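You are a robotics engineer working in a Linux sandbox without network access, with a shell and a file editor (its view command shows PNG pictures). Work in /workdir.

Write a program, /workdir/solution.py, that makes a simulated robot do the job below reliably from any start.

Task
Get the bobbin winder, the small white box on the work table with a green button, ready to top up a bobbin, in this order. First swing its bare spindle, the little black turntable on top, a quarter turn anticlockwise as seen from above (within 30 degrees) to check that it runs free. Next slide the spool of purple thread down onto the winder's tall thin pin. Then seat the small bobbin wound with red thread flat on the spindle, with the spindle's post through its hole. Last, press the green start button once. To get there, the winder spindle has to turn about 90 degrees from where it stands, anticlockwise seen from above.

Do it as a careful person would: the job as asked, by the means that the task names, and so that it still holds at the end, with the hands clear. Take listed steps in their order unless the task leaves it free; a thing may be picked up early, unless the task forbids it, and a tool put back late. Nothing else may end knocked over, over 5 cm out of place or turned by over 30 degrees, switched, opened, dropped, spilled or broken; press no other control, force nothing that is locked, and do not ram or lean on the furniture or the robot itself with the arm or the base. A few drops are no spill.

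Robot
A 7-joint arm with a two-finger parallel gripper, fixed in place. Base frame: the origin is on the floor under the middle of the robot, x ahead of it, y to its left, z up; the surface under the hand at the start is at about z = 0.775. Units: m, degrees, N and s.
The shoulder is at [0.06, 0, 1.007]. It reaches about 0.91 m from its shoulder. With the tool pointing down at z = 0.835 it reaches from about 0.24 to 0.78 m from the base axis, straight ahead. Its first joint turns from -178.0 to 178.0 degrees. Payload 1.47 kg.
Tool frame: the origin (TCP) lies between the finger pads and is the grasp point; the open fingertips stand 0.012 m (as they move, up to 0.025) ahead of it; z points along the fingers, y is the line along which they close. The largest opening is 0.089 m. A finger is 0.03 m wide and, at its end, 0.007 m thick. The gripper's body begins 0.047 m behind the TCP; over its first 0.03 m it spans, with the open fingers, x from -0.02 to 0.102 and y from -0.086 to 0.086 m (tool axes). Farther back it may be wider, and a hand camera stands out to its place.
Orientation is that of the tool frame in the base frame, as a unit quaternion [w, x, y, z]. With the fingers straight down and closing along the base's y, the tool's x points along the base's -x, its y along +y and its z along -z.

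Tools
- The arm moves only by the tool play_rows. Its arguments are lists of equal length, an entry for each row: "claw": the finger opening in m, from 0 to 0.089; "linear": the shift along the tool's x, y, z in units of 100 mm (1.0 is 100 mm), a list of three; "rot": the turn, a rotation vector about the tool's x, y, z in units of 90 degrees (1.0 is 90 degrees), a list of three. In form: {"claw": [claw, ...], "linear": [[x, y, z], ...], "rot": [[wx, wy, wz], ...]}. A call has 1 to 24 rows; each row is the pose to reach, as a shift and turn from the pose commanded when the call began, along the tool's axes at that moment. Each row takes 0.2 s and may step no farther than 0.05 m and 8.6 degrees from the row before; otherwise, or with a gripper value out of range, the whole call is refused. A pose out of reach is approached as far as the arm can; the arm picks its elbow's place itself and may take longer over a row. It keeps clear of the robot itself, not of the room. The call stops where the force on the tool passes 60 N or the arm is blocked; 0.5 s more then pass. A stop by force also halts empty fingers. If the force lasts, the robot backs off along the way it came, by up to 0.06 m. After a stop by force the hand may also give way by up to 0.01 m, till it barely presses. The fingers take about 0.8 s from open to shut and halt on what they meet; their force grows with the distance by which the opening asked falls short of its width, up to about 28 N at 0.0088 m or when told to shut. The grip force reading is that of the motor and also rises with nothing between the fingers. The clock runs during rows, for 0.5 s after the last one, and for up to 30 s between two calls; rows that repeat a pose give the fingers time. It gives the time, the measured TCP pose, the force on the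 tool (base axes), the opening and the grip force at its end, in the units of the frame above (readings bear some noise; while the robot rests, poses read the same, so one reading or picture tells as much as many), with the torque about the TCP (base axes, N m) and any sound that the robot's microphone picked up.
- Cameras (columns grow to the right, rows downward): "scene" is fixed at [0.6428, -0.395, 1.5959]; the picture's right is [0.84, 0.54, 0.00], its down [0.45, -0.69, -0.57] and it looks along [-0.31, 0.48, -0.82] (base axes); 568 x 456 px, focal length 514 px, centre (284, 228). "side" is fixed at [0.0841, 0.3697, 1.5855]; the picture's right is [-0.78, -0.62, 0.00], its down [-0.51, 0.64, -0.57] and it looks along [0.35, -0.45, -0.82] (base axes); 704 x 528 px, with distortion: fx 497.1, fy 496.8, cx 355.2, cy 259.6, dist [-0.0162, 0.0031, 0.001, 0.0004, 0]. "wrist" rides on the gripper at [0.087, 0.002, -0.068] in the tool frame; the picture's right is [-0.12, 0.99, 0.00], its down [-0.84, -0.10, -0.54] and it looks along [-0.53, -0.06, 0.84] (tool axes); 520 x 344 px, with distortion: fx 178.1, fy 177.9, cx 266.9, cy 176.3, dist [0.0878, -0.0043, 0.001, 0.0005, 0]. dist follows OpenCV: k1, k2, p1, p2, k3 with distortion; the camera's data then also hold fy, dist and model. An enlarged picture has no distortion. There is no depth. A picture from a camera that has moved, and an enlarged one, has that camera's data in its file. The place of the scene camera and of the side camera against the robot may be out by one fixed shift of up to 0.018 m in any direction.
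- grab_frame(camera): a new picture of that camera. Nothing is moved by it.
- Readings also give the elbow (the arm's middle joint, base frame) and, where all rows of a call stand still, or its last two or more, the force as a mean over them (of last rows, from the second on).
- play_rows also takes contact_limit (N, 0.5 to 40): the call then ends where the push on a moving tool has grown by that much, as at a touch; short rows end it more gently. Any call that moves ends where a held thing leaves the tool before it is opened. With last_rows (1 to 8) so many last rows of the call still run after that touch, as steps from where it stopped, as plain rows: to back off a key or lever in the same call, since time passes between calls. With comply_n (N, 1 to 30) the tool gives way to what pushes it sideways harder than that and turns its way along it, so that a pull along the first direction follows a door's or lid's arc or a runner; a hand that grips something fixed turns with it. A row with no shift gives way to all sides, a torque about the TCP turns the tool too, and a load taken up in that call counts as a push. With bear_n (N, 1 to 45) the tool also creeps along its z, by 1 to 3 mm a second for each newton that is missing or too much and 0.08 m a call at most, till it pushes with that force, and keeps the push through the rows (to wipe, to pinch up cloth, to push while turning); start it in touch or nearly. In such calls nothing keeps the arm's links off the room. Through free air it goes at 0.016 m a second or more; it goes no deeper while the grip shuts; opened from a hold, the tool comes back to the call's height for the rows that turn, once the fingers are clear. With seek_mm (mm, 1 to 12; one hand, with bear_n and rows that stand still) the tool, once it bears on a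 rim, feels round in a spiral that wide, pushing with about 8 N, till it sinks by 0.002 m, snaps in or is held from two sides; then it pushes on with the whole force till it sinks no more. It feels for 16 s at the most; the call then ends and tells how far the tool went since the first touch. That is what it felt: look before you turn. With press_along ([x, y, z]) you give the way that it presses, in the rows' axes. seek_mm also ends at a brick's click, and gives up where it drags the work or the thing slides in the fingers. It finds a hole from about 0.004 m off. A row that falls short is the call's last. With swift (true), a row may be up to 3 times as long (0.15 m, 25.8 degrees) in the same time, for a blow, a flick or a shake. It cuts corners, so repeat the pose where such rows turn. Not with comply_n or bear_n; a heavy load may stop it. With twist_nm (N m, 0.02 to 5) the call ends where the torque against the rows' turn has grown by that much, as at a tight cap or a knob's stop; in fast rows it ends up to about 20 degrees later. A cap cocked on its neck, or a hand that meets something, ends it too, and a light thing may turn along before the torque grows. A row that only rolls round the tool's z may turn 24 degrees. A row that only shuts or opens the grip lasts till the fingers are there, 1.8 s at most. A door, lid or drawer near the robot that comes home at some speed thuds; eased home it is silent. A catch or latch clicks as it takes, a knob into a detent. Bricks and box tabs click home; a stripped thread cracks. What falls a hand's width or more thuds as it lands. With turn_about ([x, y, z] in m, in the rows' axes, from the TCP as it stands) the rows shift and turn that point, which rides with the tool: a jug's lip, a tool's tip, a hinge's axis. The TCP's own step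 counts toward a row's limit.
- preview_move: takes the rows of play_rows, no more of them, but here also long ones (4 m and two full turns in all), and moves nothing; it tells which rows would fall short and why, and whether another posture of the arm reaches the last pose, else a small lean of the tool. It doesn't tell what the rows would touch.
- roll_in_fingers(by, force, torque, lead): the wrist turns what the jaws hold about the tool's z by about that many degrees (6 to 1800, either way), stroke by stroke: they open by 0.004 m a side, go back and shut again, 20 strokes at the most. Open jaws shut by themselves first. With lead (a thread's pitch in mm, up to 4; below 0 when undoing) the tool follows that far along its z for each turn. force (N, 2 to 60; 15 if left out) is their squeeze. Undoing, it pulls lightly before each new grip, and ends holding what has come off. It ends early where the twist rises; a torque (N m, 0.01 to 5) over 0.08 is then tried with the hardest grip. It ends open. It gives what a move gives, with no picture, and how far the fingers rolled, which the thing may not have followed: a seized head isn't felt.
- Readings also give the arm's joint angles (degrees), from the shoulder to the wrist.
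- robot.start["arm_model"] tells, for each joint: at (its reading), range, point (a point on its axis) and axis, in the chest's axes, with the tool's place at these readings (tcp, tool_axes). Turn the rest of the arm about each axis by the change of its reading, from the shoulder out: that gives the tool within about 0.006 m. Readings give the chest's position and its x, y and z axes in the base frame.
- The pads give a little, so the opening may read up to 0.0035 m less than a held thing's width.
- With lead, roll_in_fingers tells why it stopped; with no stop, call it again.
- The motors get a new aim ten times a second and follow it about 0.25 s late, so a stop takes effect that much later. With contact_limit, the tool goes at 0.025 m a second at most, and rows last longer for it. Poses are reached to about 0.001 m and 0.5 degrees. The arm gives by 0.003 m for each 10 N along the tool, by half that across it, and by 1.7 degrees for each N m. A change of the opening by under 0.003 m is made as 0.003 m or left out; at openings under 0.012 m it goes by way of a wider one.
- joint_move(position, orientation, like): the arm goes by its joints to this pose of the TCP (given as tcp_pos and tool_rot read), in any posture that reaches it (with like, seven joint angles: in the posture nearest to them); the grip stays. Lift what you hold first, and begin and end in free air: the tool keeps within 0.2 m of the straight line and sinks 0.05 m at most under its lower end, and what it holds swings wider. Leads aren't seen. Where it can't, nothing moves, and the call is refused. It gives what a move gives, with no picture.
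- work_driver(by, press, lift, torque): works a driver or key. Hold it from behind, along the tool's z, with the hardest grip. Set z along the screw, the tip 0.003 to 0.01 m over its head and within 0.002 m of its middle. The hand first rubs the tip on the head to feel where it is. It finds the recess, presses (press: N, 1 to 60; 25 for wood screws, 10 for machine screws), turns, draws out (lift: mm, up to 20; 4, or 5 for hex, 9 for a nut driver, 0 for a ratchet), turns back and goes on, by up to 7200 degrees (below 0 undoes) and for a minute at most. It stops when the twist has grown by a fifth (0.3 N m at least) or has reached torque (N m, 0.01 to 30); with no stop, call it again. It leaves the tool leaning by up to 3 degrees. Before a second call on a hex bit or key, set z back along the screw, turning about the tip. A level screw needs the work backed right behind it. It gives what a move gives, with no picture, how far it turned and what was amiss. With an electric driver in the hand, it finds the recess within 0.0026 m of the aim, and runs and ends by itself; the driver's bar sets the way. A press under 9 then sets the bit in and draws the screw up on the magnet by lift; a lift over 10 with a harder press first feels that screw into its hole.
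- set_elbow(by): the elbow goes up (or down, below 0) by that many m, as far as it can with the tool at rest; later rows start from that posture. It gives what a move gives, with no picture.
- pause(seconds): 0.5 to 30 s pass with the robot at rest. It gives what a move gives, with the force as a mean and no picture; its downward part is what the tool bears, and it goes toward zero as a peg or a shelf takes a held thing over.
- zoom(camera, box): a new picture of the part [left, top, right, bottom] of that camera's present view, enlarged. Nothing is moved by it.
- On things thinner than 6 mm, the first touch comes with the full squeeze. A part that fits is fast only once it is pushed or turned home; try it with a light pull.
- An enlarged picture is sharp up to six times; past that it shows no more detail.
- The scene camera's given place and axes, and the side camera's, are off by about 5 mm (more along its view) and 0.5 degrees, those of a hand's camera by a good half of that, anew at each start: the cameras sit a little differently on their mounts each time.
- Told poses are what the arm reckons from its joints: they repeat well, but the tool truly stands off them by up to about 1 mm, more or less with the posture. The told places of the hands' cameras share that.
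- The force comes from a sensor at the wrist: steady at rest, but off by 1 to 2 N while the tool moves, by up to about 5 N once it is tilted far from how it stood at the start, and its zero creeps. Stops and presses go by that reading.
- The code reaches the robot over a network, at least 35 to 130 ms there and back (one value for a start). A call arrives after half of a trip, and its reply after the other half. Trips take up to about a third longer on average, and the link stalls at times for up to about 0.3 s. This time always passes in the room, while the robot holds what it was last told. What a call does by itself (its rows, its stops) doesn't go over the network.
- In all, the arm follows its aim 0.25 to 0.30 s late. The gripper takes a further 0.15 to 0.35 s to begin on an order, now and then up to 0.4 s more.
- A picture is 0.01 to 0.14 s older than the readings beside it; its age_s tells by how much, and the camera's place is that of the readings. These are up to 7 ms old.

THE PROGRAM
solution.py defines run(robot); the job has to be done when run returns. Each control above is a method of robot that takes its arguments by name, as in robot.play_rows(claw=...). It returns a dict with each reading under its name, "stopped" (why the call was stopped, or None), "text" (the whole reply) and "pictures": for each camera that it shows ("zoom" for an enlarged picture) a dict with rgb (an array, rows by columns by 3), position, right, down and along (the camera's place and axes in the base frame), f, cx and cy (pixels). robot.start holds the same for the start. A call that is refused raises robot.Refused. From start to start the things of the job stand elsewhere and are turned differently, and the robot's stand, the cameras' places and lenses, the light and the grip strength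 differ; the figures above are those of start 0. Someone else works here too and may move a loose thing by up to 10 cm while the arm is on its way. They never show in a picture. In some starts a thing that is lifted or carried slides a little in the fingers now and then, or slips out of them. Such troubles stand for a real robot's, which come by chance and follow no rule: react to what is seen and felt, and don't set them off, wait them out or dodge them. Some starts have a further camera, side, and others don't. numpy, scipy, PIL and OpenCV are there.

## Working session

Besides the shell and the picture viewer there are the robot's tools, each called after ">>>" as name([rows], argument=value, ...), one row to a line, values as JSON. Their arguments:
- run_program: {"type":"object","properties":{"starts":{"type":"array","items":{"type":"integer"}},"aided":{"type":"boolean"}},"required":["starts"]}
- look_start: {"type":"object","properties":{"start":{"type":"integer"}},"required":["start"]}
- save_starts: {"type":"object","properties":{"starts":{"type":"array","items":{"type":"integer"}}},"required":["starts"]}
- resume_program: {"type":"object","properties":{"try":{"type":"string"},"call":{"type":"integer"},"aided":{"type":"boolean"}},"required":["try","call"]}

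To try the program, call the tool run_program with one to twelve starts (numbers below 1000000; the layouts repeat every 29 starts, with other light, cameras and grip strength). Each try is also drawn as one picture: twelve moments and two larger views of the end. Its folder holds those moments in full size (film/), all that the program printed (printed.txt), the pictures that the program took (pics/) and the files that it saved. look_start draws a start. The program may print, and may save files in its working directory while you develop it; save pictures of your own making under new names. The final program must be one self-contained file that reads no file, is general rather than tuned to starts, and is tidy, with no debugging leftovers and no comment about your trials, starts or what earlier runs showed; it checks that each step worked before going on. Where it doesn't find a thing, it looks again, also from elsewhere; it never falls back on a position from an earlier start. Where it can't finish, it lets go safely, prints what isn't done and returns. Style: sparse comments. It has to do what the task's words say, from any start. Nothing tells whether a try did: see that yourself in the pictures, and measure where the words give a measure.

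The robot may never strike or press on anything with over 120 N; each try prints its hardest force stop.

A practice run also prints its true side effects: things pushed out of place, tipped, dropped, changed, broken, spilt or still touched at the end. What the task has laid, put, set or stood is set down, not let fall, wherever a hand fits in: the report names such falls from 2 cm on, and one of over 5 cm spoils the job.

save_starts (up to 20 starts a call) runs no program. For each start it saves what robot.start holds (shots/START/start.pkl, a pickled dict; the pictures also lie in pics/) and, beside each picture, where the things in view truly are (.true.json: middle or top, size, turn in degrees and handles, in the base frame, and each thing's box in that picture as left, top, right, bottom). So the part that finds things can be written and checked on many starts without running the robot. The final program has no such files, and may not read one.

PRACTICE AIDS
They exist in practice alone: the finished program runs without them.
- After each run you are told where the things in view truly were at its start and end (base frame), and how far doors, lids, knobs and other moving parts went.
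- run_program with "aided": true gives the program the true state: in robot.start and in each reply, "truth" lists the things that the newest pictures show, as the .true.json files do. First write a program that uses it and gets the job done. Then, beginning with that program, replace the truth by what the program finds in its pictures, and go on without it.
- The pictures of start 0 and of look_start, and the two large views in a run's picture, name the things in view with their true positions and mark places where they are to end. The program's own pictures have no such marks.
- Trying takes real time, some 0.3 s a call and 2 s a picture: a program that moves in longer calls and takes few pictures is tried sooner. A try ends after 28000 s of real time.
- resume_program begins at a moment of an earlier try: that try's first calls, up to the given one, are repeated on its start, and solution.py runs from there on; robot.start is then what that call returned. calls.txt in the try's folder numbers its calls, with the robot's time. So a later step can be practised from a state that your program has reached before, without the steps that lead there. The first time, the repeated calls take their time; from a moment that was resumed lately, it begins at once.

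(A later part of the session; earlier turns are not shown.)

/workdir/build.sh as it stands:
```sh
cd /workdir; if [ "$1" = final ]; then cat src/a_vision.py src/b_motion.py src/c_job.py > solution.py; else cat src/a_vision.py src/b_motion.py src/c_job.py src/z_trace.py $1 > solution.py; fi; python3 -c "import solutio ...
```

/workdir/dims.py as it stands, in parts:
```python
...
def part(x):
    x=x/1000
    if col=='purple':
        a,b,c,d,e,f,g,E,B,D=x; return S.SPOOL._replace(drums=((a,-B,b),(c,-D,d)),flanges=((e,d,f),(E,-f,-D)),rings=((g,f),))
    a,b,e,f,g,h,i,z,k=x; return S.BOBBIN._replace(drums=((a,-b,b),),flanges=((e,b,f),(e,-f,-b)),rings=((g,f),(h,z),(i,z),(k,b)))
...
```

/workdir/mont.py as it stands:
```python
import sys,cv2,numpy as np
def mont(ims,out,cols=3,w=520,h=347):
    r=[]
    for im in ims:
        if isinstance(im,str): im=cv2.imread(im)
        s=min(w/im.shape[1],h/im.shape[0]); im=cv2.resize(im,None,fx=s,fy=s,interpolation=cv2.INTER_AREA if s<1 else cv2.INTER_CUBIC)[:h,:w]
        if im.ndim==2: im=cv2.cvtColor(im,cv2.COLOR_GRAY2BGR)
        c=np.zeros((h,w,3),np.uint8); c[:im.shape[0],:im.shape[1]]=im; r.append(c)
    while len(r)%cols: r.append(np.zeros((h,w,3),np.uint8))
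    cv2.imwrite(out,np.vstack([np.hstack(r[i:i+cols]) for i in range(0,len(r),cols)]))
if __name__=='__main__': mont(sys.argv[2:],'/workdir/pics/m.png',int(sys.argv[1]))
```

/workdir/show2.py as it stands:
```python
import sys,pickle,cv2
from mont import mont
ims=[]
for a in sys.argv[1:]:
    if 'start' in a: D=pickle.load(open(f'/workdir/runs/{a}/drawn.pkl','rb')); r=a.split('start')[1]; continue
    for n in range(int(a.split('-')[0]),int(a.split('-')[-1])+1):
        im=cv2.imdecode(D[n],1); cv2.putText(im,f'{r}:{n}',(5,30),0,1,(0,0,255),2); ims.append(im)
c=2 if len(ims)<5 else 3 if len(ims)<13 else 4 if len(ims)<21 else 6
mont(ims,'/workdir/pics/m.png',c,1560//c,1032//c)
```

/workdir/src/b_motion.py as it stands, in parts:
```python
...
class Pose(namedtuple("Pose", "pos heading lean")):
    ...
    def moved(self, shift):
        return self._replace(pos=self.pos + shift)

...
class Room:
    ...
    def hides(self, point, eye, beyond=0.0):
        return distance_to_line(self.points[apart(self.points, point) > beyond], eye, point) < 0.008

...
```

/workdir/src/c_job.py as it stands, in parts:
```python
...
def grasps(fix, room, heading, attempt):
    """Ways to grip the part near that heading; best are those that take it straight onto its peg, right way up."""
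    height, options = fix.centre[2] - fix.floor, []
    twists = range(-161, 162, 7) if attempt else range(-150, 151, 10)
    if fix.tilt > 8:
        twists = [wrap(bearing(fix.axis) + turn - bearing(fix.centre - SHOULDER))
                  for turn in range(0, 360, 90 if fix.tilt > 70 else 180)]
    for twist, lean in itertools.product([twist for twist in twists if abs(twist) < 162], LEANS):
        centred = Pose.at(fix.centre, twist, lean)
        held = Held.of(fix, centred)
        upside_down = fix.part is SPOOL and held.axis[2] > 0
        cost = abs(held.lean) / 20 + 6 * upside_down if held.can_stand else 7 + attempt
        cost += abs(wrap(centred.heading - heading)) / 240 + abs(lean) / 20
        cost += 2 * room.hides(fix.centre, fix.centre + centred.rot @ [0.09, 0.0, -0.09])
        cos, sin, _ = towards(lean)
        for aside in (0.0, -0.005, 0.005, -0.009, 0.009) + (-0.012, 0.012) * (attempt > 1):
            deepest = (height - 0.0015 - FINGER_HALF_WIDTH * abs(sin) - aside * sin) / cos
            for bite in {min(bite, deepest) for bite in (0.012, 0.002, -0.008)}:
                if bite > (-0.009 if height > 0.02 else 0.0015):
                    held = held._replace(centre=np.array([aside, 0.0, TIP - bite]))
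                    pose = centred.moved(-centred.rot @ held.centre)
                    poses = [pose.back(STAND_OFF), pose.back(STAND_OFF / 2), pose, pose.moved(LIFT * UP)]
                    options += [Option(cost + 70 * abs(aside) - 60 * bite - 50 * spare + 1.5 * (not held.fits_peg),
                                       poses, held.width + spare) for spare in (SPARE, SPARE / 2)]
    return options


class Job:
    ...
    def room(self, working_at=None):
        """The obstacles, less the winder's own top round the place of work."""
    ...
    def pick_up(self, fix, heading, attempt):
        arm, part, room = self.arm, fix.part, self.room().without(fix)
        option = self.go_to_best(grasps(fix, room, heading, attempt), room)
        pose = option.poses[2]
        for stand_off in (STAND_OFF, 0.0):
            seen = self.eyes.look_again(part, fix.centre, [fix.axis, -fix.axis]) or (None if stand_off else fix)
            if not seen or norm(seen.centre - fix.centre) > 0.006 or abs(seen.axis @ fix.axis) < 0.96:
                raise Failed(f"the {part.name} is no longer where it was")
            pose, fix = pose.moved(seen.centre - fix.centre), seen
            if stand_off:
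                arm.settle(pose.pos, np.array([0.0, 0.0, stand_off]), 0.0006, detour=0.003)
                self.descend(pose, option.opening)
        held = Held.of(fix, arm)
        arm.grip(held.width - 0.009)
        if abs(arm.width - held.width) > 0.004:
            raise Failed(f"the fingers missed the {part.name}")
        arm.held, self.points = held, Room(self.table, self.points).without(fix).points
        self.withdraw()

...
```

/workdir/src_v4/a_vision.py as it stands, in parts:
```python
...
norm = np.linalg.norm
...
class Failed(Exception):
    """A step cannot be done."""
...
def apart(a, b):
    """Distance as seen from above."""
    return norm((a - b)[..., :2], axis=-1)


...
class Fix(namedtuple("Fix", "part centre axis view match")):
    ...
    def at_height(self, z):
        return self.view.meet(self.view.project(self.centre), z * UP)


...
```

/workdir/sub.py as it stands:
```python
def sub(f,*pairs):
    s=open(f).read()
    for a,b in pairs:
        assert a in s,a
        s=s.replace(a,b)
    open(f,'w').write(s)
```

```bash
cd /workdir && grep -n -B6 "no longer" runs/022_start60/trace.txt | cut -c1-200 | sed 's/ \+/ /g'; grep -n -B6 "no longer" runs/026_start92/trace.txt | cut -c1-200 | sed 's/ \+/ /g'; grep -n -A8 "no longer" runs/026_start92/trace.txt | cut -c1-200 | sed 's/ \+/ /g';  python3 show2.py 022_start60 82-85
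```

```text
86- 133 < inspect = Fix(purple [271.9 559.3 769.9] tilt 0.4 m0.72 #67 err[-0.1 -0.7 0.9]) (3s)
87- 133 < find = Fix(purple [271.9 559.3 769.9] tilt 0.4 m0.72 #67 err[-0.1 -0.7 0.9]) (40s)
88- 133 > pick_up Fix(purple [271.9 559.3 769.9] tilt 0.4 m0.72 #67 err[-0.1 -0.7 0.9]) 152.6 0
89- 136 . 0.0 [278.9 553.7 848.1] [0.1 0.3 0.4] 0.0448 
90- 136 - go_to_best list6510 = Opt(-0.73 Pose([278.7 553.4 848.4] h139 l0.0) w44) clear 1.18 j[ 61 31 8 95 -5 55 -67] t195.6 
91- 137 - locate #68 purple [271.9 559.3 769.9] 0.008 = None 
92:Trying to slide the spool onto the pin: the purple spool is no longer where it was.
--
109- 167 < find = Fix(purple [218.3 570.7 770.2] tilt 0.3 m0.79 #83 err[ 0.3 -1.3 1.2]) (23s)
110- 167 > pick_up Fix(purple [218.3 570.7 770.2] tilt 0.3 m0.79 #83 err[ 0.3 -1.3 1.2]) 152.6 1
111- 167 - route Pose([182. 536.6 879.7] h225 l-0.2) [Pose([185.5 455.1 879.7] h225 l-0.2), Pose([227.1 557. 846.9] h122 l12.0)] 0.2s
112- 171 . 0.0 [227.2 557.3 847.8] [-0.1 0.2 0. ] 0.044 
113- 171 - go_to_best list10710 = Opt(-0.08 Pose([227.1 557. 846.9] h122 l12.0) w44) clear 1.44 j[ 72 24 -1 108 15 41 -62] t262.8 
114- 172 - locate #84 purple [218.3 570.7 770.2] 0.008 = Fix(purple [219.1 569.2 762. ] tilt -2.2 m0.50 #84 err[ 1.1 -2.8 -7. ]) 
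115:Trying to slide the spool onto the pin: the purple spool is no longer where it was.
175- 278 - locate #109 red [515.3 73.8 754.7] 0.008 = Fix(red [515.2 73.5 754.9] tilt 0.2 m0.80 #109 err[-0.8 -0.5 -0.1]) 
176- 278 < inspect = Fix(red [515.2 73.5 754.9] tilt 0.2 m0.80 #109 err[-0.8 -0.5 -0.1]) (2s)
177- 278 < find = Fix(red [515.2 73.5 754.9] tilt 0.2 m0.80 #109 err[-0.8 -0.5 -0.1]) (32s)
178- 278 > pick_up Fix(red [515.2 73.5 754.9] tilt 0.2 m0.80 #109 err[-0.8 -0.5 -0.1]) -117.4 1
179- 283 - go_to_best list2444 = Opt(2.17 Pose([506.2 73.2 841. ] h2 l0.0) w34) clear 0.51 j[-10 8 20 131 -4 42 10] t433.3 (2s)
180- 284 - locate #110 red [515.2 73.5 754.9] 0.008 = None 
181:Trying to seat the bobbin: the red bobbin is no longer where it was.
181:Trying to seat the bobbin: the red bobbin is no longer where it was.
182- 284 > recover 
183- 286 > put_on red 2
184- 286 > find red [505.4 73.4 901.2] -17.43
185- 288 - locate #112 red [ 692.1 -635.7 754.8] 0.02 = None 
186- 289 - locate #113 red [ 606.3 -676.1 754.8] 0.02 = None 
187- 290 - locate #114 red [772.9 147.5 754.8] 0.02 = None (3s)
188- 293 - locate #117 red [514.9 66.2 754.8] 0.02 = Fix(red [511.8 69. 764.2] tilt 0.3 m0.72 #117 err[-4.2 -5. 9.2]) 
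189- 293 > survey [511.8 69. 764.2]
```

View /workdir/pics/m.png

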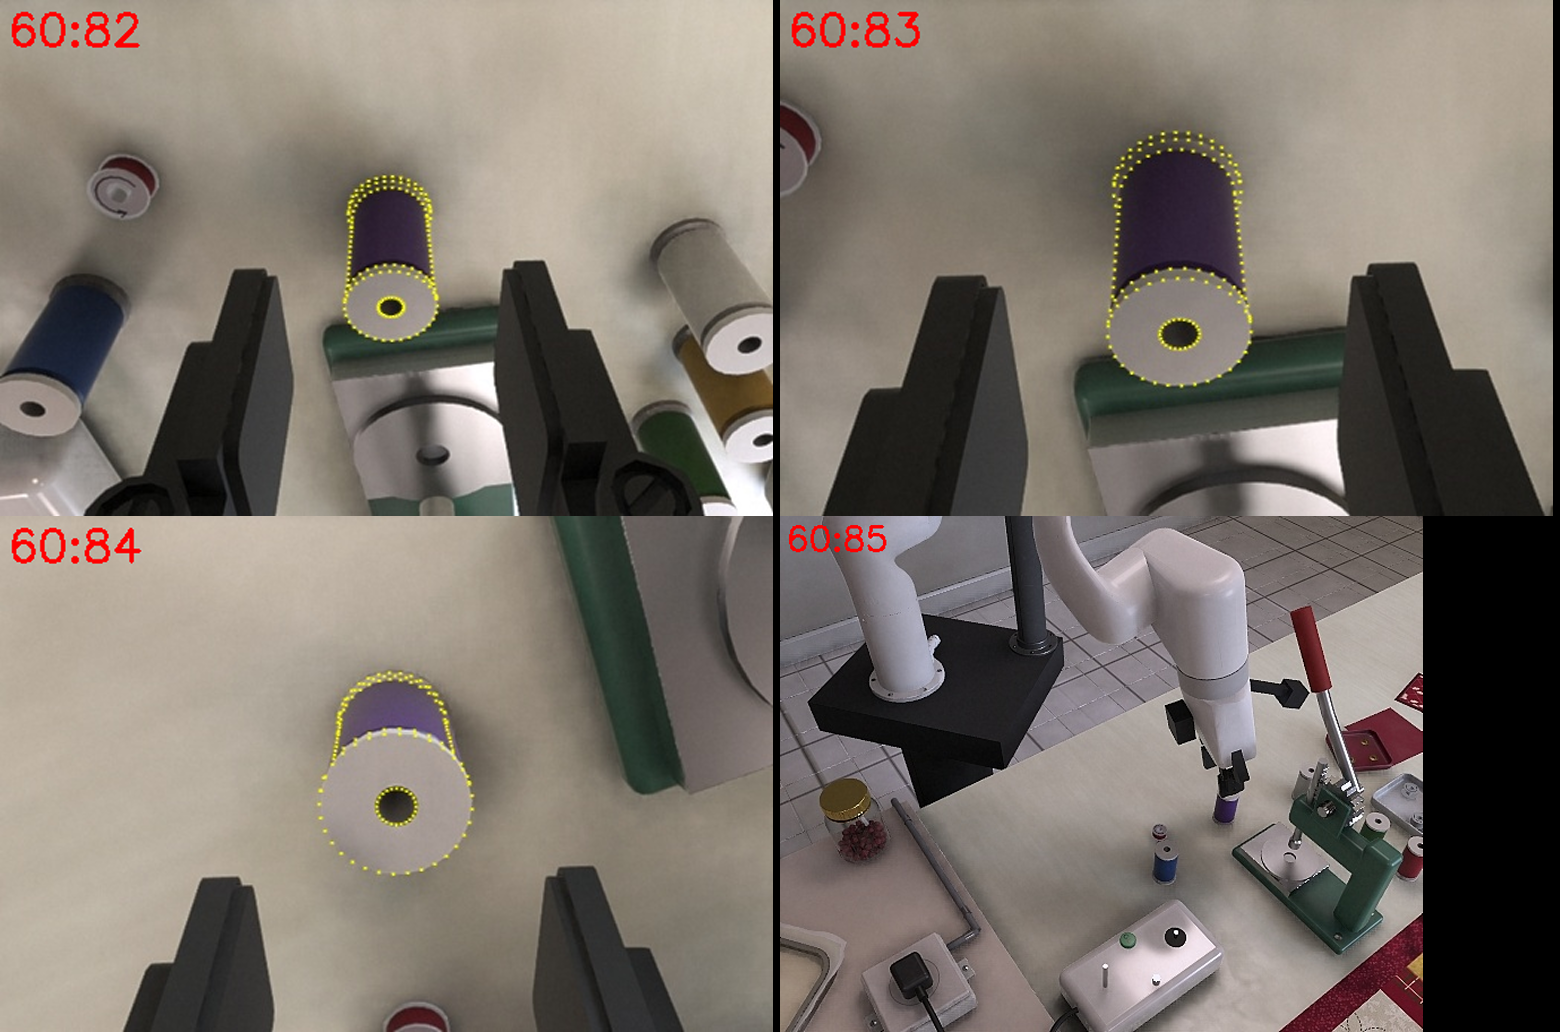

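```bash
cd /workdir && sed -n 189,240p runs/026_start92/trace.txt | cut -c1-200 | sed 's/ \+/ /g' | grep -v " \. "; python3 show2.py 026_start92 109 110 111 128
```

```text
 293 > survey [511.8 69. 764.2]
 297 - go_to_best [Opt(0.00 Pose([ 467.5 68.5 1200. ] h9 l32.0) w89)] = Opt(0.00 Pose([ 467.5 68.5 1200. ] h9 l32.0) w89) clear 12.58 j[ -6 -35 10 122 9 61 -6] t452.2 
 312 < survey = #119 (20s)
 312 > inspect red [511.8 69. 764.2] -17.43
 316 - go_to_best list84 = Opt(0.04 Pose([511.8 69. 874.2] h-21 l0.0) w40) clear 2.31 j[-14 5 23 128 -3 47 32] t489.2 
 317 - locate #128 red [511.8 69. 764.2] 0.04 = None 
 318 - locate #129 red [511.8 69. 764.2] 0.12 = None 
 322 - go_to_best list84 = Opt(0.07 Pose([511.8 69. 874.2] h99 l0.0) w40) clear 2.31 j[-18 5 27 128 -3 48 -88] t499.1 
 323 - locate #130 red [511.8 69. 764.2] 0.04 = Fix(red [515.1 73.8 755. ] tilt 0.2 m0.70 #130 err[-0.9 -0.2 0. ]) 
 324 - locate #131 red [515.1 73.8 755. ] 0.008 = Fix(red [515.1 73.9 755.2] tilt 0.2 m0.83 #131 err[-0.9 -0.1 0.2]) 
 324 < inspect = Fix(red [515.1 73.9 755.2] tilt 0.2 m0.83 #131 err[-0.9 -0.1 0.2]) (4s)
 324 < find = Fix(red [515.1 73.9 755.2] tilt 0.2 m0.83 #131 err[-0.9 -0.1 0.2]) (28s)
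 324 > pick_up Fix(red [515.1 73.9 755.2] tilt 0.2 m0.83 #131 err[-0.9 -0.1 0.2]) -17.43 2
 328 - go_to_best list2444 = Opt(0.39 Pose([506.2 75.5 841.2] h170 l0.0) w34) clear 0.48 j[ -27 9 37 130 -8 42 -154] t510.9 (3s)
 329 - locate #132 red [515.1 73.9 755.2] 0.008 = Fix(red [515. 74.1 754.9] tilt 0.2 m0.84 #132 err[-1. 0.1 -0.1]) 
 329 - settle [506.1 75.7 776. ] [ 0. 0. 65.] 0.0006 = None [-0.27, 0.48, -0.11] 
 331 - locate #133 red [515. 74.1 754.9] 0.008 = Fix(red [515.4 74. 754.6] tilt 0.2 m0.86 #133 err[-0.6 -0. -0.4]) 
 333 > slide_on 
 333 > stand_over 0 0.011
 333 - route Pose([506.2 75.7 806.5] h170 l-0.0) [Pose([352.8 39.7 892.2] h-119 l0.0), Pose([639.3 11.6 892.2] h-119 l0.0)] 0.6s
 336 ! play_rows stopped in row 11: the held thing left the tool; the commanded pose is now the measured one None [0.4446, 0.061, 0.84] [0.7, -0.1, -0.1]
Trying to seat the bobbin: the red bobbin slipped out of the fingers.
 336 > recover 
 338 > put_on red 3
 338 > find red [444.7 60.4 900.3] -217.4
 340 - locate #135 red [ 692.9 -636.8 754.8] 0.02 = None 
 341 - locate #136 red [ 606.4 -676.6 754.8] 0.02 = None 
 342 - locate #137 red [772.9 147.5 754.8] 0.02 = None (2s)
 344 - locate #139 red [ 361. -350.1 754.8] 0.02 = None (4s)
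 345 - locate #140 red [ 655.2 -626.5 754.8] 0.02 = None 
 347 - locate #142 red [445. 44.2 754.8] 0.02 = Fix(red [441.5 47.9 765.5] tilt 0.3 m0.72 #142 err[-4.5 -4.1 10.5]) 
 347 > survey [441.5 47.9 765.5]
 352 - go_to_best [Opt(0.00 Pose([ 397.2 48.6 1200. ] h7 l32.0) w89)] = Opt(0.00 Pose([ 397.2 48.6 1200. ] h7 l32.0) w89) clear 11.85 j[ -7 -49 8 130 11 67 -8] t550.9 
 367 < survey = #144 (22s)
 367 > inspect red [441.5 47.9 765.5] -217.4
 372 - go_to_best list84 = Opt(0.00 Pose([441.5 47.9 875.5] h142 l0.0) w40) clear 3.71 j[ 26 -9 -19 142 -4 46 -132] t589.3 
 373 - locate #153 red [441.5 47.9 765.5] 0.04 = Fix(red [445.1 52.3 755. ] tilt 0.4 m0.67 #153 err[-0.9 0.3 0. ]) 
 374 - locate #154 red [445.1 52.3 755. ] 0.008 = Fix(red [444.9 52.4 755.3] tilt 0.6 m0.81 #154 err[-1.1 0.4 0.3]) 
 374 < inspect = Fix(red [444.9 52.4 755.3] tilt 0.6 m0.81 #154 err[-1.1 0.4 0.3]) (2s)
 374 < find = Fix(red [444.9 52.4 755.3] tilt 0.6 m0.81 #154 err[-1.1 0.4 0.3]) (32s)
 374 > pick_up Fix(red [444.9 52.4 755.3] tilt 0.6 m0.81 #154 err[-1.1 0.4 0.3]) -217.4 3
 378 - go_to_best list2444 = Opt(-0.93 Pose([444.9 52.4 841.3] h141 l0.0) w34) clear 2.27 j[ 26 -4 -19 144 -2 40 -131] t596.0 
 379 - locate #155 red [444.9 52.4 755.3] 0.008 = Fix(red [445.1 52.4 755.2] tilt 0.3 m0.81 #155 err[-0.9 0.4 0.2]) 
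 379 - settle [445.1 52.4 776.2] [ 0. 0. 65.] 0.0006 = None [0.5, -0.15, 0.27] 
 381 - locate #156 red [445.1 52.4 755.2] 0.008 = Fix(red [445.5 52.5 754.8] tilt 0.1 m0.82 #156 err[-0.5 0.5 -0.2]) 
 383 > slide_on 
 383 > stand_over 0 0.011
 383 - route Pose([444.9 52.5 806.2] h141 l-0.1) [Pose([554.9 54.5 892.2] h-119 l0.0), Pose([639.3 11.6 892.2] h-119 l0.0)] 0.3s
 390 - go_to_best list84 = Opt(0.02 Pose([639.3 11.6 892.2] h-119 l0.0) w40) clear 2.76 j[ 27 28 -32 96 16 60 109] t624.8 
 391 - locate #157 green [627.2 -11.6 799.2] 0.05 = Fix(green [614.5 -35. 800.2] tilt 0.0 m0.82 #157) 
 391 - locate #157 dark [614.7 -34.8 799.2] 0.05248 [[ 0. 0. 1000.]] = Fix(dark [639.5 12.5 794.3] tilt 0.0 m0.91 #157 err[-0.5 0.5 -1.7]) 
 391 - see_winder #157 [627.2 -11.6 799.2] 0.05 = True [638.88, 11.62, 796.2] 0.9973 3.44 pin 0.0002-0.0950j 
```

View /workdir/pics/m.png

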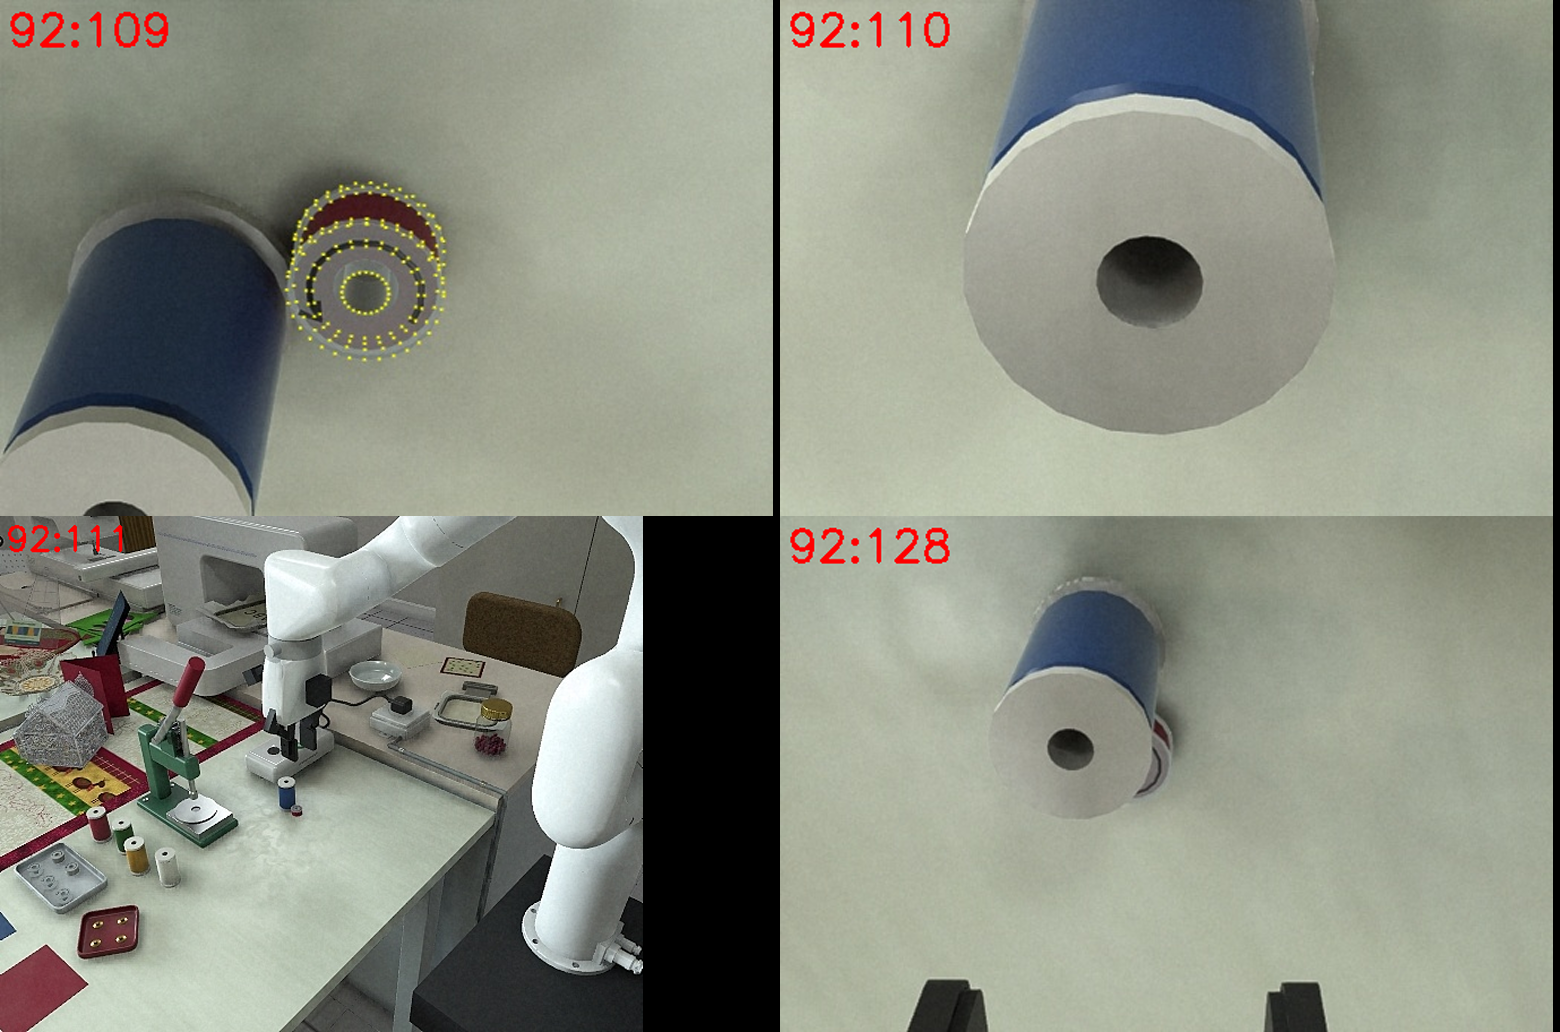

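```bash
cd /workdir && cat > e_tmp.py <<'EOF'
from sub import sub
sub('src/c_job.py',
("cost += 2 * room.hides(fix.centre,","cost += 5 * room.hides(fix.centre,"),
('''            if not seen or norm(seen.centre - fix.centre) > 0.006 or abs(seen.axis @ fix.axis) < 0.96:
                raise Failed(f"the {part.name} is no longer where it was")
            pose, fix = pose.moved(seen.centre - fix.centre), seen
''','''            centre = seen and seen.at_height(np.clip(seen.centre[2], fix.centre[2] - 0.003, fix.centre[2] + 0.003))
            if not seen or apart(centre, fix.centre) > 0.006 or abs(seen.axis @ fix.axis) < 0.96:
                raise Failed(f"the {part.name} is no longer where it was")
            pose, fix = pose.moved(centre - fix.centre), seen._replace(centre=centre)
'''))
EOF
python3 e_tmp.py; bash build.sh
```

```text
1428 solution.py
```

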